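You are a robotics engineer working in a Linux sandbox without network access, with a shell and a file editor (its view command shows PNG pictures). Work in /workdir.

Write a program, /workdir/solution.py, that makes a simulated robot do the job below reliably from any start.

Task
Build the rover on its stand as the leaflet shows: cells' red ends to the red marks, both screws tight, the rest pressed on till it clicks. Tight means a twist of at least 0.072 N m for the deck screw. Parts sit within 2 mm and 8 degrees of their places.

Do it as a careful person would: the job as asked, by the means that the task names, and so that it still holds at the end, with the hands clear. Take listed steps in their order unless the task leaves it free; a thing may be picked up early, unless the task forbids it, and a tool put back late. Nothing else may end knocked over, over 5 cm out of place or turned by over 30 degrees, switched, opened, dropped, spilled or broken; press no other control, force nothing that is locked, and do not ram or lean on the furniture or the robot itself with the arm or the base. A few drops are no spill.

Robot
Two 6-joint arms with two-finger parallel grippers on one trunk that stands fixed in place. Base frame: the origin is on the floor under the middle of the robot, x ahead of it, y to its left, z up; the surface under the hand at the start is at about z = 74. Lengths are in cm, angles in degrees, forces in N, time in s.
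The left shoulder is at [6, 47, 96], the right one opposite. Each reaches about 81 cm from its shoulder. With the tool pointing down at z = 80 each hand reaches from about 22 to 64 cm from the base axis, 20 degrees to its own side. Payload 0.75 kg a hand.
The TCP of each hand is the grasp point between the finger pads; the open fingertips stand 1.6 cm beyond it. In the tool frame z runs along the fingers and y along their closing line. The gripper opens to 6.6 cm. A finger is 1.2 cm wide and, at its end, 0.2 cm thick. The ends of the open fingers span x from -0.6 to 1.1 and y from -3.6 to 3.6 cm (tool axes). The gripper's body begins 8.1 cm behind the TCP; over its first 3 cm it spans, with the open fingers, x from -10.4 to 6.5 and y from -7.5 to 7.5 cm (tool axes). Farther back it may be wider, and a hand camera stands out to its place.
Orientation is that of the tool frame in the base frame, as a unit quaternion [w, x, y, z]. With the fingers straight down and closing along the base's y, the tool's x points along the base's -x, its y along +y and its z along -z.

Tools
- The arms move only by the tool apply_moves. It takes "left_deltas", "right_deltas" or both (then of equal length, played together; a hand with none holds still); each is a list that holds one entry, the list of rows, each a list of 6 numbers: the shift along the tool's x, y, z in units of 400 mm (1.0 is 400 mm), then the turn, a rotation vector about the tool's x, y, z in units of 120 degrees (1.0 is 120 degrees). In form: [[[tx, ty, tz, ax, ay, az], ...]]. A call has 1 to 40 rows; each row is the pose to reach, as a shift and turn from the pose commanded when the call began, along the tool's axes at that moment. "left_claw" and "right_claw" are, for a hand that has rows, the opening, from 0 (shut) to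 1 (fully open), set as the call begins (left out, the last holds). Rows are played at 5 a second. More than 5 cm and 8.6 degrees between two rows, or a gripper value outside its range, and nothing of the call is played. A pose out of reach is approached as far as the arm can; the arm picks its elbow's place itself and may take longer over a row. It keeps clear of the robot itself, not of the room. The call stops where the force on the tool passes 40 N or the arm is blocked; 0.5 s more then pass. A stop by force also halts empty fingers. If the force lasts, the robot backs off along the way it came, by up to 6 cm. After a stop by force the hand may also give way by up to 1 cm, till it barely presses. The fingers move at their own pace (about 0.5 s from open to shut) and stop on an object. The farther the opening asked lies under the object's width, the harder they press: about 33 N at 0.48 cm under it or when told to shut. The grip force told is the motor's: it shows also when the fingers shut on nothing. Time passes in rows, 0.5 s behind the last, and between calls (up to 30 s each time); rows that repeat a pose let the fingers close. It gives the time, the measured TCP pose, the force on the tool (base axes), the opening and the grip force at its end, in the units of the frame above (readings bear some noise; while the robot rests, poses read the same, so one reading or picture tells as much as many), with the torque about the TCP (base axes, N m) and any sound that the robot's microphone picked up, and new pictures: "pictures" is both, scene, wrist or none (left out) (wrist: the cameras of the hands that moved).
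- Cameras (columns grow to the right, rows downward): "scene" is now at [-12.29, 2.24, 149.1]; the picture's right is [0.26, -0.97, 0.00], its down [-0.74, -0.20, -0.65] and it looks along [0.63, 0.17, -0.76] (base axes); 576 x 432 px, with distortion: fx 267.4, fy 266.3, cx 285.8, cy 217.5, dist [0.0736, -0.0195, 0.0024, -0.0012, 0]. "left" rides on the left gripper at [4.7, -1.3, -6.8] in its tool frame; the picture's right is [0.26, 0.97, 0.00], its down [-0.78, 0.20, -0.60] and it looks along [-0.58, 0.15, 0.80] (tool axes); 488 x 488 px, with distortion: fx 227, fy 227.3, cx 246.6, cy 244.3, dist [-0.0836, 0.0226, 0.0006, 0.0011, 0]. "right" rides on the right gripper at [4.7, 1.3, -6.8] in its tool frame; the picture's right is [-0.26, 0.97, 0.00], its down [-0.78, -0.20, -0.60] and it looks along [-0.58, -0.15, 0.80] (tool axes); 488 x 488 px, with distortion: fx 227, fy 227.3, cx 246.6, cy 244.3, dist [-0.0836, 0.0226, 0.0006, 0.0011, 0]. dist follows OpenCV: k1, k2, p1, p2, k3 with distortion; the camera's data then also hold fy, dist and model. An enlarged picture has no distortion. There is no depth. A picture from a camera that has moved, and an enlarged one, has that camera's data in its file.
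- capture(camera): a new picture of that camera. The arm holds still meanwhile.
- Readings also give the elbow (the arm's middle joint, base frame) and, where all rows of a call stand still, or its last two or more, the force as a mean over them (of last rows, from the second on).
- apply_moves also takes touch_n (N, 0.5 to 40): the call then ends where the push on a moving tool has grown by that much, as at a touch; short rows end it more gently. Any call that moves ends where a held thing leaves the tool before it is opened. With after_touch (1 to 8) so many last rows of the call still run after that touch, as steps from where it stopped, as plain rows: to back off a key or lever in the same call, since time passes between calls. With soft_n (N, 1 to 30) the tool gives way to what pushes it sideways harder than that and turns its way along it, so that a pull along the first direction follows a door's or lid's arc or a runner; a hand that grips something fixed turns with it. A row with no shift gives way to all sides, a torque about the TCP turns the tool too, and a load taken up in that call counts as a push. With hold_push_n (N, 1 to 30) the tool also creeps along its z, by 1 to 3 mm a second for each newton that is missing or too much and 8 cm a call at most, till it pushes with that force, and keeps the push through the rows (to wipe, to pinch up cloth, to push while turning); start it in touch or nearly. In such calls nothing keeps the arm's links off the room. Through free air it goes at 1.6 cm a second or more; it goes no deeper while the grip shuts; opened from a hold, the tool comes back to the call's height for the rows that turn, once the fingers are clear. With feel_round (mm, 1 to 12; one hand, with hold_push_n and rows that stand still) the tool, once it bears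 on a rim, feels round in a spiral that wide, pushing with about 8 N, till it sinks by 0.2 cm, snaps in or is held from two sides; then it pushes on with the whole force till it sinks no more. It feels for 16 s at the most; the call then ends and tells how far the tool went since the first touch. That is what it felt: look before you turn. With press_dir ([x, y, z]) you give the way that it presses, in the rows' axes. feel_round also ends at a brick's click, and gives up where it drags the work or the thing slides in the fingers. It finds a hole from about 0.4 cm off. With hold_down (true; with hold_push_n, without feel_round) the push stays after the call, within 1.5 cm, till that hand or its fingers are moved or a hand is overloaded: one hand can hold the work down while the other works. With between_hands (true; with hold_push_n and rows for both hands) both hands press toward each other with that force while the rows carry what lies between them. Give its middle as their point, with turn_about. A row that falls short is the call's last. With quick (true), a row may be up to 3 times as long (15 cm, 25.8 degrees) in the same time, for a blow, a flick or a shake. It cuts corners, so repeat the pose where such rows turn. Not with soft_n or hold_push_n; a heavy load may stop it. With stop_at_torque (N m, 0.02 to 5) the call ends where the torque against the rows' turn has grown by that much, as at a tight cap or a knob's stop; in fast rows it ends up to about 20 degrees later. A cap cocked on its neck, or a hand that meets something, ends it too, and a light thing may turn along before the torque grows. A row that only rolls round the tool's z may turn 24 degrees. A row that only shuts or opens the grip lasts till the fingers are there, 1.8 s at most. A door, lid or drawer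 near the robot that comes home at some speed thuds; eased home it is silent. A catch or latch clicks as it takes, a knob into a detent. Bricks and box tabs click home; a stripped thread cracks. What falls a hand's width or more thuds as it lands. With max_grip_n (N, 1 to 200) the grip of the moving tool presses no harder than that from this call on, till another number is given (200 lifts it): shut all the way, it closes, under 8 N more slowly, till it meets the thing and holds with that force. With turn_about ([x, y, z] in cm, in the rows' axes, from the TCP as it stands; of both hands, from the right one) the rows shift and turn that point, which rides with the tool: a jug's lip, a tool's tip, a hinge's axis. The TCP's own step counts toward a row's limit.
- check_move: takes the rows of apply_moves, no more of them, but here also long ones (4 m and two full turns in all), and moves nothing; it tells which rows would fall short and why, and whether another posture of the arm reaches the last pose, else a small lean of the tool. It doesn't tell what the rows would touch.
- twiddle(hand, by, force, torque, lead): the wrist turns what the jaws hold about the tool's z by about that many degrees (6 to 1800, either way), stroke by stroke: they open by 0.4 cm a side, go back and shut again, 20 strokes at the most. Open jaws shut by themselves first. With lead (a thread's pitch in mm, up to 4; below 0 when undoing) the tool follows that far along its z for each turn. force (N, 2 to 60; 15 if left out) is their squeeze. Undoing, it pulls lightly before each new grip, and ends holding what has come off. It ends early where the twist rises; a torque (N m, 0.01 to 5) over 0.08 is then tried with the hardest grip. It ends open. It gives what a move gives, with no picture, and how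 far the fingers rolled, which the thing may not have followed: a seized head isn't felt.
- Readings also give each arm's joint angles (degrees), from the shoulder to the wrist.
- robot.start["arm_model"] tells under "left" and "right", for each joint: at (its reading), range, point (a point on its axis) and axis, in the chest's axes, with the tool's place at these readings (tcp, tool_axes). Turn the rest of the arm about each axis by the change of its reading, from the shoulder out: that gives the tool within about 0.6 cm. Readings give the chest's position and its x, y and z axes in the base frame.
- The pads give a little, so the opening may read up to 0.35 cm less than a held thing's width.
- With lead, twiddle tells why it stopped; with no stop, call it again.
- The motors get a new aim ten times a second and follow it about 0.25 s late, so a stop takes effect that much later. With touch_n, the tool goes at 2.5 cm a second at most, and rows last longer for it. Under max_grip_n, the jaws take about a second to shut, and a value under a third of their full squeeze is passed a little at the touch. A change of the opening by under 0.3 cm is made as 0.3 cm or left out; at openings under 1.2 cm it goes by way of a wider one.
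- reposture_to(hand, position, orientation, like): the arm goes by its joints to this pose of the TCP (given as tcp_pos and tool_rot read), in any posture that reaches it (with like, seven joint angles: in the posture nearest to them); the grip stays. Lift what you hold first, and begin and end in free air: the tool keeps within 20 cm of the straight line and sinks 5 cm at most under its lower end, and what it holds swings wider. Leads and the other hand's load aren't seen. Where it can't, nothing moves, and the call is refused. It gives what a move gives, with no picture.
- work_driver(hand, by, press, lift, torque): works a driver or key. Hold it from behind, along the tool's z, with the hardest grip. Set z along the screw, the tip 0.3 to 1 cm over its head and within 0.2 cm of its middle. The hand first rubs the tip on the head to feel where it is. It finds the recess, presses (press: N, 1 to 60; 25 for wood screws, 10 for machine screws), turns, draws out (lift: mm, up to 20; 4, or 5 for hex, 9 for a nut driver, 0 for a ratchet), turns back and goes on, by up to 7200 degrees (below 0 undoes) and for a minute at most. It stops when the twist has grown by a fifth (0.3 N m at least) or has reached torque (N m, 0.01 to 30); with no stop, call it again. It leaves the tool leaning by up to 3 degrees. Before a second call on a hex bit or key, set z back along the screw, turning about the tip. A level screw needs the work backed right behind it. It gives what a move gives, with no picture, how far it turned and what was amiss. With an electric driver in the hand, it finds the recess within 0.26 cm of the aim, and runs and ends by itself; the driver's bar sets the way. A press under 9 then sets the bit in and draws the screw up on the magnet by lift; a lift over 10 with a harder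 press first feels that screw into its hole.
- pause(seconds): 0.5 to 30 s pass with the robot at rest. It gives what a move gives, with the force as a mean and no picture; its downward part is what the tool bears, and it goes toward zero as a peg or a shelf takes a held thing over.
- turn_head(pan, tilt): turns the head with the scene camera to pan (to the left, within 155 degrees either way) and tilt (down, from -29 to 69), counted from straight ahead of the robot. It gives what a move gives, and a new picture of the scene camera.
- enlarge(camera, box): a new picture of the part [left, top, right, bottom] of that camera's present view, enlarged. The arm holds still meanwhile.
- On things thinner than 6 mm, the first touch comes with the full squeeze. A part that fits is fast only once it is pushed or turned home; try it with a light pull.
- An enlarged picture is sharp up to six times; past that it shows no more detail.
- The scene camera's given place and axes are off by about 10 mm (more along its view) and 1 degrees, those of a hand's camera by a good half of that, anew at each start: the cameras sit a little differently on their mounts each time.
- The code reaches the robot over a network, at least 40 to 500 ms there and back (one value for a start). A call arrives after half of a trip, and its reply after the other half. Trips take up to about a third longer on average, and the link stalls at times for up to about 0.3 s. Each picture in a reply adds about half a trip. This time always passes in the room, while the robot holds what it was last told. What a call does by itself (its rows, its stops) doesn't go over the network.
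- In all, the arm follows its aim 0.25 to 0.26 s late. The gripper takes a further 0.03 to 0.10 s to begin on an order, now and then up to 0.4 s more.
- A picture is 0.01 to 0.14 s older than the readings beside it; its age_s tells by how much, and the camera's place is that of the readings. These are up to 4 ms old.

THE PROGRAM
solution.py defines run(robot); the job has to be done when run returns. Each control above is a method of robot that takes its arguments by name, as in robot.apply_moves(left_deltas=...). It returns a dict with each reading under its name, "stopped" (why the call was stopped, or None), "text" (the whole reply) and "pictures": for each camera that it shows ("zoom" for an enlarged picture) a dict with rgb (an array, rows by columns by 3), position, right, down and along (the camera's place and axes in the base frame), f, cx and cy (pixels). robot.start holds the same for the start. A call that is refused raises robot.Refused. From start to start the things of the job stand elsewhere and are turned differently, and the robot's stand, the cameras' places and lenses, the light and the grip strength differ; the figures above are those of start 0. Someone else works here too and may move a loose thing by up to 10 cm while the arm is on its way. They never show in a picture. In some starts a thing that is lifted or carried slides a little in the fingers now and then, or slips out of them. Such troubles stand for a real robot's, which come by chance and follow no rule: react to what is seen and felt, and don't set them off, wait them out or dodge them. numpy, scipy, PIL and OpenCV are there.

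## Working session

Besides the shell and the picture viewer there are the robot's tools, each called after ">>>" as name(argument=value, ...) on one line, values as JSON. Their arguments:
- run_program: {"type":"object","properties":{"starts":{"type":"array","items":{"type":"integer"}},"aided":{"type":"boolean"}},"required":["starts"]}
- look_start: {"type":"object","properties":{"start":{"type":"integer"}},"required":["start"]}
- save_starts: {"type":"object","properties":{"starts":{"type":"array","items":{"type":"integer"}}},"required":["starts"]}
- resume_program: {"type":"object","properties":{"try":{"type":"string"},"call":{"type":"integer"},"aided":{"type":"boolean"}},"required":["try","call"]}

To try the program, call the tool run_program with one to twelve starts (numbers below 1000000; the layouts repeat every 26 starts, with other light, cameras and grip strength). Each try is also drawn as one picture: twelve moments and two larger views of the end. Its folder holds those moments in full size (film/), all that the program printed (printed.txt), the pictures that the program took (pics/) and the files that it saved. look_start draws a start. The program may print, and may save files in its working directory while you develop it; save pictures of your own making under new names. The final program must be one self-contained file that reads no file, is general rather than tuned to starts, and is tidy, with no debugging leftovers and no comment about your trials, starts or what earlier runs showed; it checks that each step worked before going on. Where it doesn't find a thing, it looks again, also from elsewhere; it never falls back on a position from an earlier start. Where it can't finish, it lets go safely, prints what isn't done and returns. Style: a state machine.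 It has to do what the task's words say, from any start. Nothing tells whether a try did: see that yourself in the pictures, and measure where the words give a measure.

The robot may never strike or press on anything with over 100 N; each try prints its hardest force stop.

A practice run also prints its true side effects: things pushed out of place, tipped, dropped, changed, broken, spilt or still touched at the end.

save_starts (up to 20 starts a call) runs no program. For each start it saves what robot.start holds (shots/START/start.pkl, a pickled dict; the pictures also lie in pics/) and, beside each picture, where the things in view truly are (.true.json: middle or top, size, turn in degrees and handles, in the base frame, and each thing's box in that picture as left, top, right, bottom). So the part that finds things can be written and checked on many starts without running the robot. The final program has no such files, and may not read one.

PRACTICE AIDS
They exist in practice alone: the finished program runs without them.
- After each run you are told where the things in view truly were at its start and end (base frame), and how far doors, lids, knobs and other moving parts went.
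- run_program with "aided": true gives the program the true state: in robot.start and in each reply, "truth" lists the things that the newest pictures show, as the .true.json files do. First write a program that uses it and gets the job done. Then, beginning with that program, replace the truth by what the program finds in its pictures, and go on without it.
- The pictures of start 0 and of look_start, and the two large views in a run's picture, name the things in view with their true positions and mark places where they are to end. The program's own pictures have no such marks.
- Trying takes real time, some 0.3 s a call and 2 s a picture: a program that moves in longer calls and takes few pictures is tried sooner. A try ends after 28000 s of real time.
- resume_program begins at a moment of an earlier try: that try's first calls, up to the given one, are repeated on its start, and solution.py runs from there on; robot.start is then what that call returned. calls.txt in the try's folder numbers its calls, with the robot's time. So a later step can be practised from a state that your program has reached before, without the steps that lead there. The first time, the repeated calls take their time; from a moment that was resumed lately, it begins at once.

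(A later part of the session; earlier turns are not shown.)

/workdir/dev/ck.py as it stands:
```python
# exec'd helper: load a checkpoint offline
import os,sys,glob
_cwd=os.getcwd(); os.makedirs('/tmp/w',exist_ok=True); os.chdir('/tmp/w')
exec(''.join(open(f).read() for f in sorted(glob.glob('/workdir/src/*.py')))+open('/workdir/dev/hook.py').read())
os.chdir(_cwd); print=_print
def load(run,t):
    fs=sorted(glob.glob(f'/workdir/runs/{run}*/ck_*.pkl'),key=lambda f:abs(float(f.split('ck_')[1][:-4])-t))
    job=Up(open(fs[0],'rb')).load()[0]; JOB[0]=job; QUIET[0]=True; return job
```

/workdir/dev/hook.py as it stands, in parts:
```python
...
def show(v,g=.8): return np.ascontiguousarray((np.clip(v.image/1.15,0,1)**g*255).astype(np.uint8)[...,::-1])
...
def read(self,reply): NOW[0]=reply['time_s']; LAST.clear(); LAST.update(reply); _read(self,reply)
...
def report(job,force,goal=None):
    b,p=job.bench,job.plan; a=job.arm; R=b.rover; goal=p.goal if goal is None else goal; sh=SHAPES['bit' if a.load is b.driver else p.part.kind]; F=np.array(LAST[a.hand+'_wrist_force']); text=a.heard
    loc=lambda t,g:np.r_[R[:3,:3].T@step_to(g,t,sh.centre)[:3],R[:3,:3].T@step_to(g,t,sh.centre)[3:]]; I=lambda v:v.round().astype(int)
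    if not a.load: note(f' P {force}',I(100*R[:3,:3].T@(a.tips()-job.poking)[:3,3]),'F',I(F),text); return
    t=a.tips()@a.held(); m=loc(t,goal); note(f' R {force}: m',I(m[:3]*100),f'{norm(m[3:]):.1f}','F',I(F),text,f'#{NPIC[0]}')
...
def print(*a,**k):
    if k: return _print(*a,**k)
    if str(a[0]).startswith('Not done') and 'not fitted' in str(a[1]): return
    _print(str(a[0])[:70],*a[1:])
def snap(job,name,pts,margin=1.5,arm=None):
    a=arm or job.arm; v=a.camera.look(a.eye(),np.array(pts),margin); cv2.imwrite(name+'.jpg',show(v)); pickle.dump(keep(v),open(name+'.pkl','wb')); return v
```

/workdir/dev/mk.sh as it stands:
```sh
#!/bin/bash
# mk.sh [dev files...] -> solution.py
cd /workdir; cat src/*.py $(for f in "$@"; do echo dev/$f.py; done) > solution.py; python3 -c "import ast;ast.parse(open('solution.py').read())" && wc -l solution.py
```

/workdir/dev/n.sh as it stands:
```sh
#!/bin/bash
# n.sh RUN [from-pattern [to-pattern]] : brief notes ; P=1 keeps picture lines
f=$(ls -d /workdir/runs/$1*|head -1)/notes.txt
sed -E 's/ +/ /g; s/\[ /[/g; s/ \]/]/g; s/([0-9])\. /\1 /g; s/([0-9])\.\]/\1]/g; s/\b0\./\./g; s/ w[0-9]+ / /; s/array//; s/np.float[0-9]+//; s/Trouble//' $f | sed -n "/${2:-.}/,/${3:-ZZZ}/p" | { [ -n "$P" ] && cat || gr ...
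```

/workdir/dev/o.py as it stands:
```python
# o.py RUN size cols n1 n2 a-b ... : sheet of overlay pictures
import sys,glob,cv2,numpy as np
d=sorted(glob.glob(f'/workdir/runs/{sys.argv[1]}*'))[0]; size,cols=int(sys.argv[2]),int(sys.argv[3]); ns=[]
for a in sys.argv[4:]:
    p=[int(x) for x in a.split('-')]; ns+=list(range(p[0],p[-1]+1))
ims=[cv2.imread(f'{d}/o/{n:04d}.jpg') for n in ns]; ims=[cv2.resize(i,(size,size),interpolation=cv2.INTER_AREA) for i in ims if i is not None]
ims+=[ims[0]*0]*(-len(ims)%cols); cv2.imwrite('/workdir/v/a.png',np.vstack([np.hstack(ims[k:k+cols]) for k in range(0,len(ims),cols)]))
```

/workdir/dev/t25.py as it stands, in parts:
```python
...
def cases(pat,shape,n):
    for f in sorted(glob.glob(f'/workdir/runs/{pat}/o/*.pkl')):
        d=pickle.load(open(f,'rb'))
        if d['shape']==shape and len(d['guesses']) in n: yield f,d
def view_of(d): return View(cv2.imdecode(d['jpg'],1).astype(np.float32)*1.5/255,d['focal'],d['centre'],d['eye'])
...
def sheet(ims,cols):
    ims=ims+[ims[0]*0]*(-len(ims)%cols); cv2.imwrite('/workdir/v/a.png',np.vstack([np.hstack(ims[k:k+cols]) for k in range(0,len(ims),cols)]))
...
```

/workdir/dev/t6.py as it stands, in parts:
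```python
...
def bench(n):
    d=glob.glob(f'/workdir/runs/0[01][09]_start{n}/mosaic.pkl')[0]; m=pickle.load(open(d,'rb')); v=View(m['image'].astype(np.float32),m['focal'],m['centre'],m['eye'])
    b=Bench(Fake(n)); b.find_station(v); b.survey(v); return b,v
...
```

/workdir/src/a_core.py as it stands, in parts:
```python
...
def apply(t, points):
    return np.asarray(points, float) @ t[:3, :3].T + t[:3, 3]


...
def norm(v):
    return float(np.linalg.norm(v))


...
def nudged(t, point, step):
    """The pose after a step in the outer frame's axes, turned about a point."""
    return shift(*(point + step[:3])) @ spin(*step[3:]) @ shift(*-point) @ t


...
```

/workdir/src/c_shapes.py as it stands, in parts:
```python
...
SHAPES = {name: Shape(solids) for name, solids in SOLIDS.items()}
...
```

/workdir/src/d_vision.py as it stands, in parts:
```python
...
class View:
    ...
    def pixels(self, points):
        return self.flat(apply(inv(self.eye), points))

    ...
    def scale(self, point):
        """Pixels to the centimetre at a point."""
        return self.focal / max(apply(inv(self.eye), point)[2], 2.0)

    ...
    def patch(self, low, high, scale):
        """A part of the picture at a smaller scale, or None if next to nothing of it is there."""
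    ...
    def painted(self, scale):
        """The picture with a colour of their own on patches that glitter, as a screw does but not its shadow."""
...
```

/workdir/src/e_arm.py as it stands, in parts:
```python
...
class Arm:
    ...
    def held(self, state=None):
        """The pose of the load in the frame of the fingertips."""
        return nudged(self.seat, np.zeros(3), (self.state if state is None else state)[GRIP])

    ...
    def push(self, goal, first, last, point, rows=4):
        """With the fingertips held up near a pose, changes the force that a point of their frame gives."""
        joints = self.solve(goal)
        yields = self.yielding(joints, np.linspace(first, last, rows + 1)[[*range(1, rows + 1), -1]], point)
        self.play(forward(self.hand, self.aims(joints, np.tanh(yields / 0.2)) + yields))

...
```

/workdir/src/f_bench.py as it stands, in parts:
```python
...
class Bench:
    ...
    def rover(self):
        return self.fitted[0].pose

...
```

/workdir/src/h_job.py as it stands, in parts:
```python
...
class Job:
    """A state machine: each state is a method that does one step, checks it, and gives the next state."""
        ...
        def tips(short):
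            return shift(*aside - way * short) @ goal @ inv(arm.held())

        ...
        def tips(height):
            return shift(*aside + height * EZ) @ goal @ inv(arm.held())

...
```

```bash
cd /workdir && for r in 034_start1 034_start3; do grep -n "^insert.*bumper" -A60 runs/$r/notes.txt | grep -E " (R|P) [0-9]+[: ]|held|hold" | cut -d- -f2- | sed -E 's/ +/ /g' | cut -c1-80; echo; done; grep -h "heard: snap" -A1 runs/0[23]*/notes.txt | grep " R " | sed -E 's/ +/ /g' | cut -c1-60 | tail -22; grep -h "^insert.*bumper" -A40 runs/02[2-9]*/notes.txt | grep -E " (R|P) [0-9]+[: ]|hold" | sed -E 's/ +/ /g' | cut -c1-70 | tail -22
```

```text
 hold 17.837837837837853 [-4.03 -0.86 0.38] 50
 held [ 0.02 -0.08 0.06] [-1. 0.2 24.1]
 R 0: m [ 8 3 16] 0.0 F [ 4 3 11] #134
 R 8: m [ 7 6 15] 0.2 F [-8 -9 15] #134
 R 14: m [ 5 10 17] 0.3 F [-1 1 23] #134
 R 19: m [ 4 11 15] 0.4 F [-6 -4 27] #134
 R 24: m [ 4 11 14] 0.4 F [-7 -6 33] #134
 hold 14.756756756756761 [-3.97 -0.74 0.32] 40
 held [0.05 0.05 0.04] [ 2.1 -1.6 19.8]
 P 8 [ 13 3 -19] F [-4 -3 11] 
 P 14 [ 13 7 -19] F [-5 -2 18] 
 P 19 [ 14 8 -19] F [-6 -4 23] 
 P 24 [ 16 9 -17] F [-5 -1 31] 
 hold 14.756756756756742 [ 4.27 -1.28 0.1 ] 14
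 held [ 0.04 -0.02 -0.02] [ 5.2 2.7 23.9]
 P 8 [-10 9 -18] F [ 0 -1 12] 
 P 14 [-12 11 -18] F [-5 5 16] 
 P 19 [-13 12 -20] F [ 3 -8 25] 
 P 24 [-12 14 -22] F [ 6 -14 32] 
 hold 10.0 [-4.29 -3.38 0.38] 60
 held [ 0.09 -0.04 0.08] [ 2.7 -3.8 15.8]
 R 0: m [ 8 -5 1] 0.2 F [-1 -1 8] #154

 hold 22.0 [-4.35 -2.5 0. ] 50
 held [ 0.16 -0.14 0.02] [ 8.2 -6.1 28.9]
 R 0: m [-3 -1 33] 0.2 F [-1 0 9] #143
 R 8: m [-6 -2 21] 0.4 F [-5 -1 15] #143
 R 14: m [-9 -2 13] 0.7 F [ 3 8 26] #143
 R 19: m [-8 -3 12] 0.7 F [-4 0 26] #143
 R 24: m [-9 -3 10] 0.7 F [-2 3 32] #143
 hold 14.756756756756742 [-4.2 -1.26 0.12] 28
 held [ 0.12 -0.06 0.01] [ 2.3 -2. 19.9]
 P 8 [ 3 -1 -18] F [ 2 5 14] 
 P 14 [ 3 0 -18] F [-6 -3 19] 
 P 19 [ 4 1 -19] F [-2 1 26] 
 P 24 [ 3 2 -19] F [ 2 6 35] 
 hold 0 0 0
 P 8 [-10 1 -11] F [-7 -6 12] 
 P 14 [-15 -7 -18] F [-7 -4 18] 
 P 19 [-17 -8 -24] F [ 2 10 27] 
 P 24 [-16 -9 -29] F [-4 1 28] 
 P 28 [-21 -16 -35] F [ 0 7 32] 

 R 8: m [ -2 -4 -11] 0.2 F [ 6 -3 18] snap #325
 R 14: m [ -4 4 -28] 0.3 F [ 4 -2 20] snap #392
 R 14: m [ -2 16 -30] 0.5 F [ 5 9 15] snap #496
 R 14: m [-5 11 3] 0.3 F [ 2 -4 21] snap #77
 R 14: m [2 2 2] 0.4 F [-4 12 21] snap #88
 R 14: m [-8 -1 20] 0.4 F [-4 3 27] snap #129
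 R 14: m [-9 2 1] 0.5 F [ 2 -1 22] snap #66
 R 14: m [13 5 -4] 0.7 F [ 3 -1 22] snap #77
 R 24: m [ -5 3 -11] 0.3 F [-11 3 32] snap #36
 R 19: m [ 0 -3 -9] 0.3 F [ 0 -3 27] snap #9
 R 19: m [ -2 16 -20] 0.3 F [ 10 -10 20] snap #76
 R 19: m [ -3 -22 -8] 0.2 F [ 7 -5 25] snap #120
 R 14: m [ -1 9 -29] 0.3 F [-2 1 19] snap #131
 R 14: m [ 0 7 -13] 0.4 F [ 4 -2 15] snap #89
 R 14: m [3 1 1] 0.3 F [ 5 4 20] snap #82
 R 14: m [-6 3 -4] 0.3 F [ 1 0 20] snap #94
 R 14: m [4 2 2] 0.3 F [-2 -8 22] snap #79
 R 14: m [-4 0 2] 0.3 F [ 2 0 21] snap #86
 R 14: m [ 5 2 -7] 0.5 F [ 4 -4 21] snap #97
 R 24: m [ 5 1 -30] 0.2 F [ 20 -17 29] snap #329
 R 14: m [ 1 0 -4] 0.4 F [-1 -2 16] snap #341
 R 14: m [ 0 1 -19] 0.3 F [-3 1 19] snap #362
 R 14: m [-2 6 -1] 0.4 F [-16 6 22] #24
 R 19: m [-2 8 -2] 0.4 F [-22 7 29] #24
 R 0: m [-1 3 13] 0.2 F [-2 4 9] #28
 R 8: m [-3 7 8] 0.1 F [-5 2 16] #28
 R 14: m [-3 7 5] 0.2 F [-6 0 24] #28
 R 19: m [-2 6 2] 0.3 F [-12 4 27] #28
 R 24: m [-3 6 1] 0.3 F [-11 3 36] #28
 R 8: m [-1 8 6] 0.3 F [-13 8 16] #28
 R 14: m [-1 7 6] 0.2 F [-16 6 23] #28
 R 19: m [-2 8 4] 0.2 F [-19 5 30] #28
 R 0: m [-2 0 7] 0.1 F [ 0 -1 8] #36
 R 8: m [-7 3 3] 0.1 F [-8 5 14] #36
 R 14: m [-7 4 0] 0.0 F [-6 0 21] #36
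 R 19: m [-8 3 -4] 0.1 F [-9 2 26] #36
 R 24: m [ -5 3 -11] 0.3 F [-11 3 32] snap #36
 hold 17.83783783783781 [ 3.97 -0.87 0.32] 40
 R 0: m [ 2 -3 6] 0.3 F [-1 -1 9] #9
 R 8: m [ 2 -1 5] 0.3 F [-3 2 15] #9
 R 14: m [1 0 2] 0.2 F [-3 0 21] #9
 R 19: m [ 0 -3 -9] 0.3 F [ 0 -3 27] snap #9
 hold 10.0 [ 4.29 -0.35 0.22] 60
 R 0: m [ 2 -2 0] 0.1 F [0 1 5] #19
```

```bash
cd /workdir && cat > dev/e18.py <<'E'
def press(self,tips,point):
    arm=self.arm; R=self.bench.rover[:3,:3]; thrust=R@self.todo[0].way; pivot=apply(tips@arm.held(),(0,0,0.5)); before=0
    for force in (12,16,20,24):
        for ax,ay in ((0,0),(-2,0),(-4,0),(0,0),(2,0),(4,0),(0,0),(0,1.5),(0,-1.5)):
            t=nudged(tips,pivot,np.r_[0,0,0,R@[ax,ay,0]])
            arm.push(t,thrust*before,thrust*force,apply(arm.held(),(0,0,0.5)),2); before=force
            report(self,(force,ax,ay))
            if 'snap' in arm.heard: break
        if 'snap' in arm.heard: break
        snap(self,f's{force}',apply(self.plan.goal,SHAPES['bumper'].hull),1)
    raise SystemExit
Job.press=press
_run=run
def run(robot):
    try: _run(robot)
    except SystemExit: pass
E
dev/mk.sh hook e18
```

```text
2708 solution.py
```

>>> resume_program(try="034_start1", call=347)

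```text
start 1: the program ran to its end; ended at 795 s after 33 calls; force stops 0; side effects: rover chassis is still touched; rover bumper is still touched; picture: runs/035_start1/film.png
truly, at the start (base frame, cm): gear motor middle [42.9, 7.2, 75.1], turned 180.0 degrees; gear motor middle [42.9, -19.2, 75.1], turned 180.0 degrees; battery cell middle [49.7, 15.2, 74.9], turned 76.0 degrees; battery cell middle [38.5, 2.5, 74.9], turned -10.0 degrees; rover deck middle [40.0, -30.5, 75.7], turned -86.0 degrees; motor clip middle [39.2, 24.5, 74.6], turned 27.0 degrees; motor clip middle [65.1, -34.2, 74.6], turned -132.0 degrees; front bumper middle [59.1, 13.8, 74.8], turned -174.0 degrees; deck screw middle [38.0, -17.8, 74.3], turned -51.0 degrees; deck screw middle [58.1, -10.5, 74.3], turned 23.0 degrees; rover controller middle [43.4, 32.3, 74.8], turned -165.0 degrees; motor shield middle [62.4, 21.8, 74.9], turned -99.0 degrees; sonar sensor middle [60.2, 30.2, 74.7], turned 34.0 degrees; lamp dome middle [49.6, -22.3, 74.6], turned 150.0 degrees; lamp dome middle [60.9, -4.4, 74.6], turned 162.0 degrees; rover antenna middle [45.3, 2.5, 74.6], turned 33.0 degrees
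truly, at the end (base frame, cm): gear motor middle [51.5, -1.8, 77.9], turned -180.0 degrees; gear motor middle [51.4, -10.3, 77.9], turned 180.0 degrees; battery cell middle [43.4, -6.0, 77.7], turned -90.0 degrees; battery cell middle [46.5, -6.1, 77.7], turned 90.0 degrees; rover deck middle [40.0, -30.5, 75.7], turned -86.0 degrees; motor clip middle [49.6, -2.4, 78.2], turned 90.0 degrees; motor clip middle [49.6, -9.6, 78.2], turned 90.0 degrees; front bumper middle [40.6, -6.0, 77.6], turned -90.0 degrees; rover controller middle [43.4, 32.3, 74.8], turned -165.0 degrees; motor shield middle [62.4, 21.8, 74.9], turned -99.0 degrees; sonar sensor middle [60.2, 30.2, 74.7], turned 34.0 degrees; rover antenna middle [45.3, 2.5, 74.6], turned 33.0 degrees; rover wheel middle [33.0, -15.5, 76.6], turned 178.0 degrees; rover chassis middle [47.7, -6.0, 78.1], turned -90.0 degrees; wheel holder middle [56.7, 7.0, 74.5], turned -90.0 degrees; cell holder middle [43.3, 17.0, 74.4], turned -90.0 degrees
```

```bash
cd /workdir && grep -E " (R|P) |held|hold" runs/035*/notes.txt | sed -E 's/ +/ /g; s/#[0-9]+//' | tr '\n' ';'
```

```text
 hold 17.837837837837853 [-4.03 -0.86 0.38] 50; held [ 0.12 -0.04 0.05] [ 3.1 -1.7 24.7]; R aim [0 0 0]: m [ 0 2 128] 0.1 F [2 2 2] ; R 0.5: m [ 5 -8 74] 0.2 F [-5 -6 5] ; R 0: m [ 3 -2 5] 0.2 F [-1 -1 9] ; R (12, 0, 0): m [ 4 -1 0] 0.2 F [ 6 7 20] ; R (12, -2, 0): m [ 4 -3 2] 1.8 F [ 0 0 19] ; R (12, -4, 0): m [ 1 -2 -1] 3.6 F [-8 -9 18] ; R (12, 0, 0): m [ 2 1 -9] 0.7 F [ 8 9 20] snap ;
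```

```bash
cd /workdir && dev/n.sh 034_start3 'pick t2228' | cut -c1-330 | head -5; grep -n "pick t2270\|pick t22[5-9]" -A8 runs/034_start3/notes.txt | cut -c1-200 | head -24; grep -n "pick t1330" -A22 runs/034_start3/notes.txt | cut -c1-130
```

```text
pick t2228 antenna left cost 13.0 direct False antenna tilt 8>7 w1.57 at [43 5 75];CK1004;
pick t2276 antenna right cost 8.1 antenna tilt 41>50 w1.57 at [34 0 75]; > 1007 right hand out of reach, approached as far as the arm can: row 10 (row 10: the arm would meet the robot's body; short by .; !! ('the right arm did not get where it was sent');CK1008;
pick t2294 antenna right cost 8.1 antenna tilt 41>50 w1.57 at [34 0 75]; > 1009 right hand out of reach, approached as far as the arm can: row 3 (row 3: the arm would meet the robot's body; short by .5 ; !! ('the right arm did not get where it was sent');CK1010;
pick t2299 antenna right cost 8.1 antenna tilt 41>50 w1.57 at [34 0 75]; > 1011 right hand out of reach, approached as far as the arm can: row 3 (row 3: the arm would meet the robot's body; short by .4 ; !! ('the right arm did not get where it was sent');CK1012;
60:pick t228 w127 motor left cost 6.6 direct False antenna tilt 35>35 wNone at [64. -0. 75.]
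61-   #53 antenna 0.94 sh1.00 [-0.11  0.07  0.03  0.27  0.24 -0.17] n1 r0.8 0.1s
62-   #54 antenna 0.91 sh1.00 [-0.    0.02  0.01 -0.42  0.8   0.02] n1 r0.8 0.1s
63-set_down t259 w134 motor
64-   #55 antenna 0.91 sh1.00 [-0.04  0.73 -0.01 -1.59 -0.07 22.62] n49 r1.5 0.2s
65-CK call 133
66-choose t274 w139 motor
67-pick t274 w140 motor right cost 0.0 direct True motor tilt 10>10 w1.87 at [ 38. -17.  75.]
68-   #56 motor 0.79 sh1.00 [ 0.11 -0.1  -0.04 -0.04  0.47  0.77] n1 r0.8 0.1s
--
694:pick t2276 w1172 antenna right cost 8.1 direct True antenna tilt 41>50 w1.57 at [34.  0. 75.]
695-   > 1007 apply_moves right hand out of reach, approached as far as the arm can: row 10 (row 10: the arm would meet the robot's body; short by 0.3 cm and 4.0 degrees)
696-  !! Trouble('the right arm did not get where it was sent')
697-recover t2293 w1176 antenna
698-CK call 1008
699-choose t2294 w1176 antenna
700:pick t2294 w1178 antenna right cost 8.1 direct True antenna tilt 41>50 w1.57 at [34.  0. 75.]
701-   > 1009 apply_moves right hand out of reach, approached as far as the arm can: row 3 (row 3: the arm would meet the robot's body; short by 0.5 cm and 8.0 degrees)
702-  !! Trouble('the right arm did not get where it was sent')
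703-recover t2298 w1179 antenna
704-CK call 1010
705-choose t2299 w1180 antenna
706:pick t2299 w1182 antenna right cost 8.1 direct True antenna tilt 41>50 w1.57 at [34.  0. 75.]
707-   > 1011 apply_moves right hand out of reach, approached as far as the arm can: row 3 (row 3: the arm would meet the robot's body; short by 0.4 cm and 8.0 degrees)
358:pick t1330 w648 screw right cost 4.4 direct True screw tilt 10>70 w0.9 at [ 33. -23.  74.]
359-   #188 screw 0.40 sh1.00 [-0.57 -0.   -0.94 -0.04 -0.48  4.46] n1 r0.8 0.1s
360-  !! Trouble('the screw is not where it was')
361-recover t1335 w650 screw
362-CK call 565
363-choose t1337 w650 screw
364-   #189 screw 0.43 sh1.00 [-0.09 -0.05 -0.13 -0.03  0.73  0.97] n73 r2.5 0.3s
365-hunt t1340 w651 screw
366-   #190 screw 0.71 sh1.00 [ -0.34  -0.04  -0.04   1.44  -1.18 -96.49] n72 r1.0 0.1s
367-   #191 screw 0.29 sh1.00 [ 0.19  0.09  0.3  -0.96  2.82  2.38] n73 r2.5 0.3s
368-   #192 screw 0.85 sh1.00 [   0.56   -0.31    0.68 -113.96  -75.66   65.08] n700 r0.9 0.6s
369-   #193 screw 0.29 sh1.00 [ 0.51 -0.27  0.68  1.1   3.11  6.8 ] n1 r2.5 0.1s
370-   #194 screw 0.74 sh1.00 [ -0.11  -0.46  -0.64  95.74  38.49 118.04] n73 r2.5 0.3s
371-CK call 589
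372-choose t1373 w669 screw
373-pick t1373 w669 screw right cost 4.4 direct True screw tilt 10>70 w0.9 at [ 33. -23.  74.]
374-   #195 screw 0.37 sh1.00 [-0.43  0.05 -0.65 -0.48  0.57  3.79] n1 r0.8 0.1s
375-  !! Trouble('the screw is not where it was')
376-recover t1381 w671 screw
377-CK call 592
378-choose t1383 w671 screw
379-   #196 screw 0.37 sh1.00 [-0.1   0.01 -0.07  0.38  0.84  0.81] n73 r2.5 0.4s
380-hunt t1385 w673 screw
```

```bash
cd /workdir && python3 dev/o.py 034_start3 300 4 188-195
```

```text
(no output)
```

View /workdir/v/a.png

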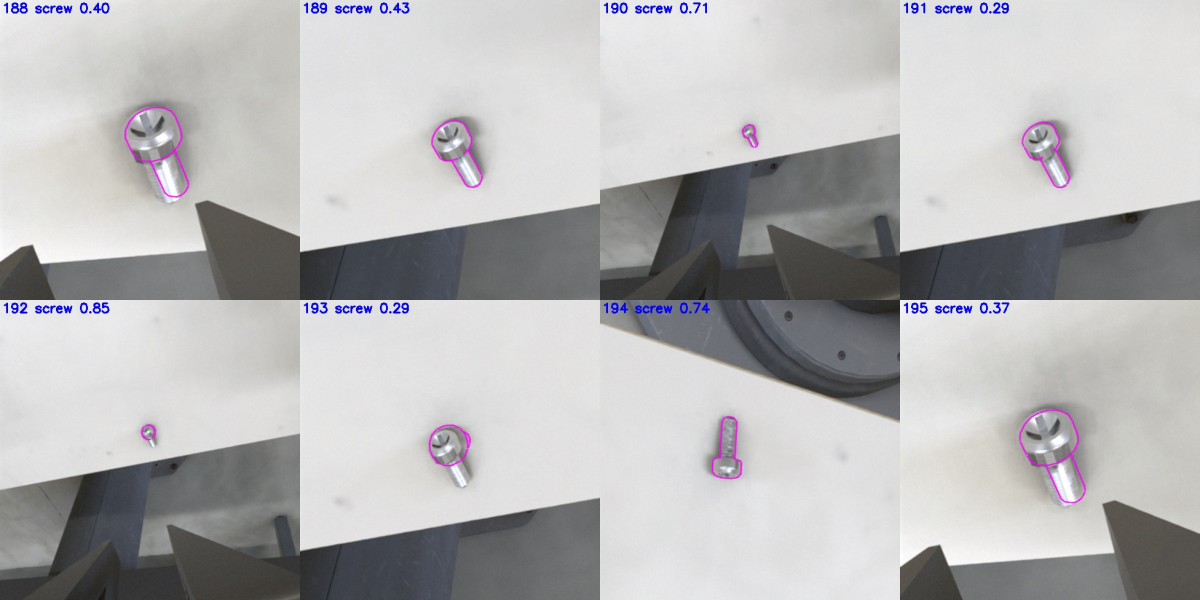

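```bash
cd /workdir && sed -n 1,300p src/d_vision.py
```

```text
# ---------------------------------------------------------------- vision

TINTS = np.array([  # for each of COLOURS: hue and its leeway, least and most saturation, least and most value
    (0, 999, -1, 0.13, 0.5, 9), (0, 999, -1, 0.2, -1, 0.36), (219, 50, 0.04, 0.2, 0.45, 1.0),
    (0, 999, -1, 0.2, 0.25, 0.72), (188, 14, 0.18, 1, -1, 9), (47, 8, 0.42, 1, -1, 9), (19, 7, 0.3, 1, -1, 9),
    (-2, 9, 0.33, 1, -1, 9), (130, 25, 0.25, 1, -1, 9), (214, 9, 0.33, 1, 0.4, 9), (227, 11, 0.2, 1, -1, 1.0),
    (33, 10, 0.16, 0.45, 0.3, 9), (0, 999, -1, 0.24, 0.2, 9), (300, 20, 0.35, 1, -1, 9)], np.float32)
BLACK, SHINY, GLITTER = map(COLOURS.index, ("black", "shiny", "glitter"))
DIRECTIONS = 8


def ramp(x):
    return np.clip(x, 0, 1)


def tones(image):
    """Hue, saturation and value; the saturation of dark pixels is played down."""
    hsv = cv2.cvtColor(np.maximum(image, 0), cv2.COLOR_RGB2HSV)
    hsv[..., 1] *= hsv[..., 2] * 1.15 / (hsv[..., 2] + 0.15)
    return hsv


def likeness(hsv, colour):
    """How well tones match a colour (or an array of colours), from 0 to 1."""
    hue, leeway, s0, s1, v0, v1 = np.moveaxis(TINTS[colour], -1, 0)
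    h, s, v = np.moveaxis(hsv, -1, 0)
    return (ramp(2 - abs((h - hue + 180) % 360 - 180) / leeway) * ramp(1 + (s - s0) / np.clip(s0 / 2, 0.02, 0.12))
            * ramp(1 + (s1 - s) / 0.1) * ramp(1 + np.minimum(v - v0, v1 - v) / 0.18))


def table_tint(rgb):
    """The colour cast of a picture in which the table is the main bright thing."""
    px = rgb[::3, ::3].reshape(-1, 3).astype(float)
    px = px[px.max(1) < 252] if (px.max(1) < 252).any() else px
    px = px[px.sum(1) >= np.percentile(px.sum(1), 60)] + 1
    px /= px.mean(1, keepdims=True)
    tint = np.median(px, axis=0)
    for width in (0.08, 0.04, 0.03):
        tint = np.average(px, axis=0, weights=np.exp(-((px - tint) ** 2).sum(1) / width ** 2) + 1e-9)
    return tint


def balanced(rgb, tint):
    """A picture in which the well-lit table is white."""
    image = rgb.astype(np.float32) / np.float32(tint)
    px = image[::4, ::4].reshape(-1, 3)
    value = px.max(1)
    plain = value[(value - px.min(1) < 0.15 * value) & (value > 90)]
    return image / np.float32(np.percentile(plain, 80) if len(plain) > 0.02 * len(px) else 200)


class View:
    """A picture without distortion, and where its camera is taken to be."""

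    def __init__(self, image, focal, centre, eye):
        self.image, self.focal, self.centre, self.eye = image, focal, np.array(centre, float), eye
        self.size = np.array(image.shape[1::-1])

    def flat(self, points):
        """The pixels of points in the camera's frame."""
        return points[..., :2] / np.maximum(points[..., 2:], 0.05) * self.focal + self.centre

    def pixels(self, points):
        return self.flat(apply(inv(self.eye), points))

    def rays(self, pixels):
        return np.c_[(pixels - self.centre) / self.focal, np.ones(len(pixels))]

    def ground(self, pixels, height):
        """The points at a height that pixels show."""
        rays = self.rays(pixels) @ self.eye[:3, :3].T
        return self.eye[:3, 3] + rays * (height - self.eye[2, 3]) / np.minimum(rays[:, 2:], -1e-3)

    def scale(self, point):
        """Pixels to the centimetre at a point."""
        return self.focal / max(apply(inv(self.eye), point)[2], 2.0)

    def within(self, pixels, margin=0):
        return ((pixels >= margin) & (pixels <= self.size - 1 - margin)).all(-1)

    def patch(self, low, high, scale):
        """A part of the picture at a smaller scale, or None if next to nothing of it is there."""
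        low, high = np.clip(low, 0, self.size).astype(int), np.clip(high, 0, self.size).astype(int)
        if (high - low).min() * scale < 12:
            return None
        image = self.image[low[1]:high[1], low[0]:high[0]]
        if scale < 1:
            image = cv2.resize(image, None, fx=scale, fy=scale, interpolation=cv2.INTER_AREA)
        return View(image, self.focal * scale, (self.centre - low + 0.5) * scale - 0.5, self.eye)

    def painted(self, scale):
        """The picture with a colour of their own on patches that glitter, as a screw does but not its shadow."""
        def disc(size):
            return cv2.getStructuringElement(cv2.MORPH_ELLIPSE, (int(size) | 1,) * 2)

        def closed(image, size):
            return cv2.morphologyEx(image, cv2.MORPH_CLOSE, disc(max(size * scale, 3)))

        value = cv2.GaussianBlur(self.image.mean(2), (0, 0), 0.7)
        ridges = closed(value, 0.36) + closed(-value, 0.36)
        mask = ramp((ridges - 2 * np.median(ridges) - 0.02) / 0.06) * ramp(2.5 - self.hsv[..., 1] / 0.1)
        mask = -closed(-closed(mask, 0.3), 0.28)[..., None]
        return View(np.float32(self.image * (1 - mask) + mask * [0.7, 0.1, 0.7]), self.focal, self.centre, self.eye)

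    def render(self, things, stride=1):
        """Inverse depth, index and colour of (shape, pose) pairs at every so many pixels."""
        grid = np.dstack(np.meshgrid(*[np.arange(0, n, stride) for n in self.size]))
        found = cast([(shape, inv(self.eye) @ t) for shape, t in things], self.rays(grid.reshape(-1, 2)))
        return [layer.reshape(grid.shape[:2]) for layer in found[:3]]

    def cover(self, things):
        """Notes the things that may hide, or lie behind, what is looked for."""
        self.stride = max(1, round(np.sqrt(self.size.prod()) / 130))
        near, _, self.behind = self.render(things, self.stride)
        self.front = ndimage.maximum_filter(near, 3)

    def covering(self, pixels):
        at = np.minimum(np.clip(pixels / self.stride + 0.5, 0, None).astype(int), np.array(self.front.shape[::-1]) - 1)
        return self.front[at[:, 1], at[:, 0]], self.behind[at[:, 1], at[:, 0]]

    def smooth(self):
        return cv2.GaussianBlur(np.sqrt(np.maximum(self.image, 0) + 0.05), (0, 0), 0.8)

    def hsv(self):
        return tones(cv2.GaussianBlur(self.image, (0, 0), 0.7))

    def shows(self, pixels, colours):
        at = np.clip(np.round(pixels).astype(int), 0, self.size - 1)
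        return likeness(self.hsv[at[:, 1], at[:, 0]], colours)

    def unexplained(self, things, margin, colours=range(len(COLOURS))):
        """A mask of the pixels that are not on the things' faces of some colours, nor within a margin of them."""
        known = np.uint8(np.isin(self.render(things, 2)[2], colours))
        known = cv2.resize(known, None, fx=2, fy=2)[:self.size[1], :self.size[0]]
        return 1 - cv2.dilate(known, np.ones((2 * margin + 1,) * 2))

    def layers(self, margin):
        """Maps of the colours, and of edges by their direction, with a margin round them."""
        gx, gy = (cv2.Sobel(self.smooth, -1, dx, 1 - dx) / 8 for dx in (1, 0))
        xx, xy, yy = (gx * gx).sum(2), (gx * gy).sum(2), (gy * gy).sum(2)
        total = xx + yy + 0.0008
        along = cv2.GaussianBlur(np.dstack([(xx - yy) / total, 2 * xy / total]), (0, 0), 1.0)
        maps = [likeness(self.hsv, k) for k in range(len(COLOURS))]
        maps += [along @ np.float32([np.cos(a), np.sin(a)]) for a in np.arange(DIRECTIONS) * 2 * np.pi / DIRECTIONS]
        return np.pad(np.float32(maps), ((0, 0), (margin, margin), (margin, margin)))


class Sketch:
    """What a view should show of a shape at a pose: points on its edges and on its faces."""

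    def __init__(self, view, shape, t, edges=150, faces=200):
        local = inv(view.eye) @ t
        a, b = shape.points[shape.ends[:, 0]], shape.points[shape.ends[:, 1]]
        facing = np.einsum("ekj,ej->ek", shape.normals, inv(local)[:3, 3] - a) > 0
        drawn = (facing[:, 0] != facing[:, 1]) | (shape.sharp & facing[:, 0])
        a, b = a[drawn], b[drawn]
        pa, pb = apply(local, a), apply(local, b)
        ua, ub = view.flat(pa), view.flat(pb)
        length = np.linalg.norm(ub - ua, axis=1) * (np.minimum(pa[:, 2], pb[:, 2]) > 1) + 1e-6
        length = np.minimum(length, view.size.max())
        total = np.cumsum(length)
        marks = np.arange(1, max(total[-1], 2), max(2.0, total[-1] / (2.5 * edges)))
        k = np.minimum(np.searchsorted(total, marks), len(total) - 1)
        points = b[k] + (a[k] - b[k]) * ((total[k] - marks) / length[k])[:, None]
        seen = apply(local, points)
        at, normal = view.flat(seen), unit((ub - ua)[k])[:, ::-1] * [1, -1]
        corners = np.clip(view.flat(apply(local, shape.points)), 0, view.size - 1)
        low, high = corners.min(0), corners.max(0)
        spots = low + (high - low) * (np.arange(faces)[:, None] * [0.754878, 0.569840] % 1)
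        n = len(at)
        near, _, colour, face = cast([(shape, local)],
                                     view.rays(np.vstack([at, at - 1.2 * normal, at + 1.2 * normal, spots])))
        depth, sides, across = near[:3 * n].reshape(3, n), colour[n:3 * n].reshape(2, n), face[n:3 * n].reshape(2, n, 3)
        real = (depth[0] * (seen[:, 2] - 0.03) < 1) & (sides.max(0) >= 0) & (
            (sides[0] != sides[1]) | ((across[0] * across[1]).sum(1) < 0.85)
            | (abs(depth[1] - depth[2]) * seen[:, 2] ** 2 > 0.25 + 4 * seen[:, 2] / view.focal))
        front, behind = view.covering(at)
        keep = real & view.within(at, 3) & (front * (seen[:, 2] - 0.25) < 1)
        keep &= (sides.min(0) >= 0) | (behind != BLACK) | (sides.max(0) != BLACK)
        flip = sides[0] < 0
        normal[flip], sides[:, flip] = -normal[flip], sides[::-1, flip]
        self.share = keep.sum() / max(real.sum(), 1)
        self.points, self.at, self.normal = points[keep], at[keep], normal[keep]
        self.inner, self.outer, self.behind = sides[0, keep], sides[1, keep], behind[keep]
        keep = (colour[3 * n:] >= 0) & (view.covering(spots)[0] < near[3 * n:])
        self.spots, self.colours = spots[keep], colour[3 * n:][keep]
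        weights = np.bincount(self.colours)[self.colours] ** -0.5
        self.weights = weights / max(weights.sum(), 1e-9)

    def slide(self, windows):
        """The best score, and its shift, as the sketch slides over the windows of a view's layers."""
        if len(self.at) < 8 or len(self.spots) < 4:
            return -9.0, np.zeros(2)
        radius = windows.shape[-1] // 2
        rim = (self.outer < 0) & (self.behind != self.inner) & (self.inner != SHINY)
        way = np.round(np.arctan2(self.normal[:, 1], self.normal[:, 0]) / np.pi * DIRECTIONS).astype(int) % DIRECTIONS
        at = np.round(np.vstack([self.at, self.spots, (self.at + 2.5 * self.normal)[rim]])).astype(int)
        layer = np.r_[len(COLOURS) + way, self.colours, self.inner[rim]]
        weight = np.r_[np.full(len(way), 1 / len(way)), self.weights, np.full(rim.sum(), -0.6 / max(rim.sum(), 1))]
        at = np.clip(at, 0, np.array(windows.shape[2:0:-1]) - 1)
        score = np.tensordot(np.float32(weight), windows[layer, at[:, 1], at[:, 0]], 1)
        best = np.unravel_index(score.argmax(), score.shape)
        return float(score[best]), np.array(best[::-1], float) - radius

    def match(self, view, at, radius):
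        """For each edge point, how far along its normal the picture's edge lies, and how clear it is."""
        steps = np.arange(-radius - 3, radius + 3.01, 0.5)
        line = at[:, None] + self.normal[:, None] * steps[:, None]
        side = 1.2 * self.normal[:, None, ::-1] * [1, -1]
        profile = sum(cv2.remap(view.smooth, np.float32(line + k * side), None, cv2.INTER_CUBIC,
                                borderMode=cv2.BORDER_REPLICATE) for k in (-1, 0, 1)) / 3
        slope = np.linalg.norm(profile[:, 2:] - profile[:, :-2], axis=2)[:, 4:-4]
        hsv = tones(profile ** 2 - 0.05)
        inner, outer = (likeness(hsv, np.maximum(c, 0)[:, None]) for c in (self.inner, self.outer))
        lead = inner - outer * (self.outer >= 0)[:, None]
        agree = np.where((self.inner == self.outer)[:, None], np.minimum(inner[:, 2:-10], inner[:, 10:-2]),
                         ramp(lead[:, 2:-10] - lead[:, 10:-2]))
        peak = (slope[:, 1:-1] >= slope[:, :-2]) & (slope[:, 1:-1] >= slope[:, 2:])
        score = peak * np.minimum(slope[:, 1:-1], 0.08) ** 0.7 * (0.4 + agree) * np.exp(-(steps[6:-6] / radius) ** 2)
        k, rows = score.argmax(1), np.arange(len(at))
        before, top, after = (slope[rows, k + d] for d in range(3))
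        offset = steps[6:-6][k] + 0.25 * np.clip((before - after) / np.minimum(before - 2 * top + after, -1e-6), -1, 1)
        return offset, ramp((top - 0.008) / 0.03) * (score.max(1) > 0)


class Fit:
    """A pose found in a view, with a score from 0 to 1 and the information about a step at the shape's centre."""

    def __init__(self, t, score, on_edges, information, share):
        self.pose, self.score, self.on_edges, self.information, self.share = t, score, on_edges, information, share


def pixel_rates(view, points, centre):
    """How the pixels of points move with a step about a centre: (n, 2, 6)."""
    seen = apply(inv(view.eye), points)
    out = np.zeros((len(seen), 2, 3))
    out[:, 0, 0] = out[:, 1, 1] = 1
    out[:, :, 2] = -seen[:, :2] / seen[:, 2:]
    out = (out * (view.focal / seen[:, 2, None, None])) @ view.eye[:3, :3].T
    return np.concatenate([out, np.radians(np.cross((points - centre)[:, None], out))], axis=2)


def refine(view, shape, t, expected, prior, radii, edges):
    """Draws a pose onto the picture's edges; the prior is the information about the expected pose."""
    for radius in radii:
        sketch = Sketch(view, shape, t, edges)
        if len(sketch.at) < 10 or not len(sketch.spots):
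            return None
        for _ in range(4):
            centre, points = apply(t, shape.centre), apply(t, sketch.points)
            offset, clear = sketch.match(view, view.pixels(points), radius)
            slopes = np.einsum("nk,nkj->nj", sketch.normal, pixel_rates(view, points, centre))
            pull, step = prior @ step_to(t, expected, shape.centre), np.zeros(6)
            for width in (radius, radius / 1.5, radius / 2, radius / 2):
                weight = clear / (1 + ((offset - slopes @ step) / width) ** 2) ** 2 * 3 / radius
                information = slopes.T @ (slopes * weight[:, None])
                step = np.linalg.solve(information + prior, slopes.T @ (weight * offset) + pull)
            t = nudged(t, centre, step)
            if np.std(slopes @ step) < 0.06:
                break
    counts = np.where(sketch.inner == sketch.outer, 0.4, 1.0)
    on_edges = np.average(np.sqrt(clear) * np.exp(-((offset - slopes @ step) / 1.2) ** 2), weights=counts)
    in_colour = sketch.weights @ view.shows(sketch.spots, sketch.colours)
    rim = (sketch.outer < 0) & (sketch.behind < 0) & (sketch.inner != SHINY)
    beyond = (sketch.at + (2 + 0.2 * view.scale(centre)) * sketch.normal)[rim]
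    spill = view.shows(beyond, sketch.inner[rim]).sum() / (rim.sum() + 10)
    away = step_to(t, expected, shape.centre)
    score = np.sqrt(on_edges * in_colour) - 0.5 * spill - 0.006 * away @ prior @ away
    return Fit(t, float(score), on_edges, information / 10, sketch.share)


def locate(view, shape, guesses, reach, spread, others=(), tries=3, sampled=False):
    """The best fit of a shape within a reach (cm) of some guessed poses, or None.

    The spread is the uncertainty of a guess: six deviations, or their covariance.
    Sampled guesses are only points to start from: the first is the one that is expected."""
    spread = np.diag(np.square(spread)) if np.ndim(spread) == 1 else spread
    prior, centre = np.linalg.inv(spread), apply(guesses[0], shape.centre)
    scale = view.scale(centre)
    corners = np.vstack([view.pixels(apply(t, shape.points[::3])) for t in guesses])
    low, high = corners.min(0) - (reach + 0.3) * scale - 6, corners.max(0) + (reach + 0.3) * scale + 6
    finest = min(1.0, max(45.0, 90 / shape.radius) / scale)
    shrink = min(finest, max(7.0, 22 / shape.radius, 7 / reach) / scale)
    sizes = np.geomspace(shrink, finest, int(np.log2(finest / shrink) + 1.8))
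    if view.patch(low, high, shrink) is None:
        return None
    if glitters := GLITTER in shape.colours:
        finest = min(finest, 60 / scale)
        fine = view.patch(low, high, finest).painted(scale * finest)
        levels = [fine.patch((0, 0), fine.size, size) for size in (min(shrink / finest, 1), 1)]
    else:
        levels = [view.patch(low, high, size) for size in sizes]
    coarse = levels[0]
    coarse.cover(others)
    radius = int(np.ceil(reach * scale * shrink))
    windows = sliding_window_view(coarse.layers(radius), (2 * radius + 1,) * 2, axis=(1, 2))
```

```bash
cd /workdir && sed -n 300,340p src/d_vision.py; cat dev/t25.py; cat dev/t26.py
```

```text
    windows = sliding_window_view(coarse.layers(radius), (2 * radius + 1,) * 2, axis=(1, 2))
    edges = int(np.clip(12 * len(shape.planes), 100, 500))
    slides = [Sketch(coarse, shape, t, edges // 2).slide(windows) for t in guesses]
    fits = []
    for k in np.argsort([-score for score, _ in slides])[:tries]:
        if slides[k][0] < max(0.25, 0.8 * max(score for score, _ in slides)):
            break
        centre = apply(guesses[k], shape.centre)
        slopes = pixel_rates(coarse, centre[None], centre)[0]
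        t = nudged(guesses[k], centre, spread @ slopes.T @ np.linalg.solve(slopes @ spread @ slopes.T, slides[k][1]))
        expected = guesses[0] if sampled else guesses[k]
        fits.append((refine(coarse, shape, t, expected, prior, (3, 1.5), edges), expected))
    for guess in guesses[:tries // 2] if sampled else ():
        fits.append((refine(coarse, shape, guess, guesses[0], prior, (2, 1.5), edges), guesses[0]))
    for level in levels[1:]:
        level.cover(others)
        best = max((fit.score for fit, _ in fits if fit), default=0)
        fits = [(refine(level, shape, fit.pose, expected, prior, (3, 1.5), 2 * edges), expected)
                for fit, expected in fits if fit and fit.score > best - 0.1 - 0.1 * glitters]
    fits = [(fit, expected) for fit, expected in fits if fit]
    if glitters and scale > 25:
        plain = view.patch(low, high, finest)
        plain.cover(others)
        for fit, expected in fits:
            exact = refine(plain, SHAPES["plain screw"], fit.pose, expected, prior, (0.1 * scale * finest, 3, 1.5), 2 * edges)
            if exact:
                fit.pose, fit.information, fit.score = exact.pose, exact.information, fit.score + exact.on_edges - 0.7
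    return max((fit for fit, _ in fits), key=lambda fit: fit.score, default=None)


def seeds(view, colour, size, height, others, allowed, count, on_top=False):
    """Places at a height where a view shows a patch of a colour, about size cm across, that the others don't explain.

    The patch lies beside the others, unless it may be on top of them."""
    scale = view.scale(view.ground(view.size[None] / 2, height)[0])
    view = view.painted(scale) if colour == "glitter" else view
    small = view.patch((0, 0), view.size, min(1.0, max(3.0, 7 / size) / scale))
    blur = size * scale * small.focal / view.focal / 2.5
    strength = likeness(small.hsv, COLOURS.index(colour))
    if colour in ("glitter", "black") and not on_top:
        around = cv2.morphologyEx(small.hsv[..., 2], cv2.MORPH_CLOSE, np.ones((int(blur * 3) | 1,) * 2))
exec(open('/workdir/dev/ck.py').read())
def cases(pat,shape,n):
    for f in sorted(glob.glob(f'/workdir/runs/{pat}/o/*.pkl')):
        d=pickle.load(open(f,'rb'))
        if d['shape']==shape and len(d['guesses']) in n: yield f,d
def view_of(d): return View(cv2.imdecode(d['jpg'],1).astype(np.float32)*1.5/255,d['focal'],d['centre'],d['eye'])
def others_of(d):
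    out=[]; k=0
    for n,p in d['others']:
        if n=='fingers': out.append((Shape(finger_solids(min(d['opening']))[k%2]),p)); k+=1
        elif n in SHAPES: out.append((SHAPES[n],p))
    return out
def overlay(v,shape,t,others,txt,size=200,crop=True):
    im=show(v); v.cover(others); s=Sketch(v,shape,t,300)
    for u in s.at[::2]: cv2.circle(im,tuple(np.round(u*8).astype(int)),7,(255,0,255),-1,cv2.LINE_AA,3)
    if crop:
        c=v.pixels(apply(t,shape.centre)); r=v.scale(apply(t,shape.centre))*shape.radius*1.2
        M=np.array([[size/2/r,0,size/2-c[0]*size/2/r],[0,size/2/r,size/2-c[1]*size/2/r]]); im=cv2.warpAffine(cv2.GaussianBlur(im,(0,0),.4),M,(size,size))
    else: im=cv2.resize(im,(size,size),interpolation=cv2.INTER_AREA)
    cv2.putText(im,txt,(2,13),0,.42,(255,0,0),1); return im
def sheet(ims,cols):
    ims=ims+[ims[0]*0]*(-len(ims)%cols); cv2.imwrite('/workdir/v/a.png',np.vstack([np.hstack(ims[k:k+cols]) for k in range(0,len(ims),cols)]))
if __name__=='__main__':
    ims=[]
    for f,d in cases('02[128]*','screw',(7,)):
        v=view_of(d); o=others_of(d); g=d['guesses'][0]; sc=v.scale(g[:3,3]); p=v.patch((0,0),v.size,min(1,60/sc)); p.cover(o)
        fit=refine(p,SHAPES['plain screw'],g,g,np.linalg.inv(d['spread']),(6,3,1.5),200)
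        if not fit: continue
        tips=o[0][1]; s=step_to(g,fit.pose,SHAPES['screw'].centre); s=np.r_[tips[:3,:3].T@s[:3],tips[:3,:3].T@s[3:]]
        ims.append(overlay(v,SHAPES['screw'],fit.pose,o,f'{f[16:17]}{f[23]}.{int(f[-8:-4])} {fit.score:.2f} {s[0]:.2f} {s[2]:.2f} {s[4]:.0f}'))
    print(len(ims)); sheet(ims[:42],7)
__name__='x'
exec(open('/workdir/dev/t25.py').read())
ims=[]; rnd=np.random.default_rng(0)
for f,d in cases('02[128]*','screw',(7,)):
    v=view_of(d); o=others_of(d); g=d['guesses'][0]; S=SHAPES['plain screw']
    gs=[g]+[nudged(g,apply(g,S.centre),s) for s in rnd.multivariate_normal(np.zeros(6),d['spread'],24)]
    fit=_locate(v,S,gs,d['reach'],d['spread'],o,8,True)
    if not fit: continue
    tips=o[0][1]; s=step_to(g,fit.pose,S.centre); s=np.r_[tips[:3,:3].T@s[:3],tips[:3,:3].T@s[3:]]
    ims.append(overlay(v,SHAPES['plain screw'],fit.pose,o,f'{f[16:17]}{f[23]}.{int(f[-8:-4])} {fit.score:.2f} {s[0]:.2f} {s[2]:.2f} {s[4]:.0f}'))
print(len(ims)); sheet(ims[:42],7)
```

```bash
cd /workdir && cat > dev/t29.py <<'E'
__name__='x'
exec(open('/workdir/dev/t25.py').read())
L=[(f,d) for f,d in cases('0[123]*','screw',(1,72,73,97,49))]
sel=[]; seen=[]
for f,d in L:
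    v=view_of(d); sc=v.scale(d['pose'][:3,3]); key=np.r_[d['eye'][:3,3],d['pose'][:3,3]]
    if sc>25 and d['pose'][2,3]<76 and not any(norm(key-k)<1.5 for k in seen): seen.append(key); sel.append(f)
print(len(L),len(sel)); pickle.dump(sel,open('/workdir/dev/screws.pkl','wb'))
ims=[]
for f in [f for f in sel if '034_start3' in f][:14]:
    d=pickle.load(open(f,'rb')); v=view_of(d); t=d['pose']; sc=v.scale(t[:3,3]); fin=min(1,60/sc); c=v.pixels(apply(t,SHAPES['screw'].centre))
    p=v.patch(c-2*sc,c+2*sc,fin)
    if p is None: continue
    q=p.painted(sc*fin)
    for w in (p,q): ims.append(cv2.resize(show(w),(150,150)))
    cv2.putText(ims[-1],f'{f[-7:-4]} {sc:.0f}',(2,13),0,.42,(255,0,0),1)
sheet(ims,8)
E
python3 dev/t29.py
```

```text
260 144
```

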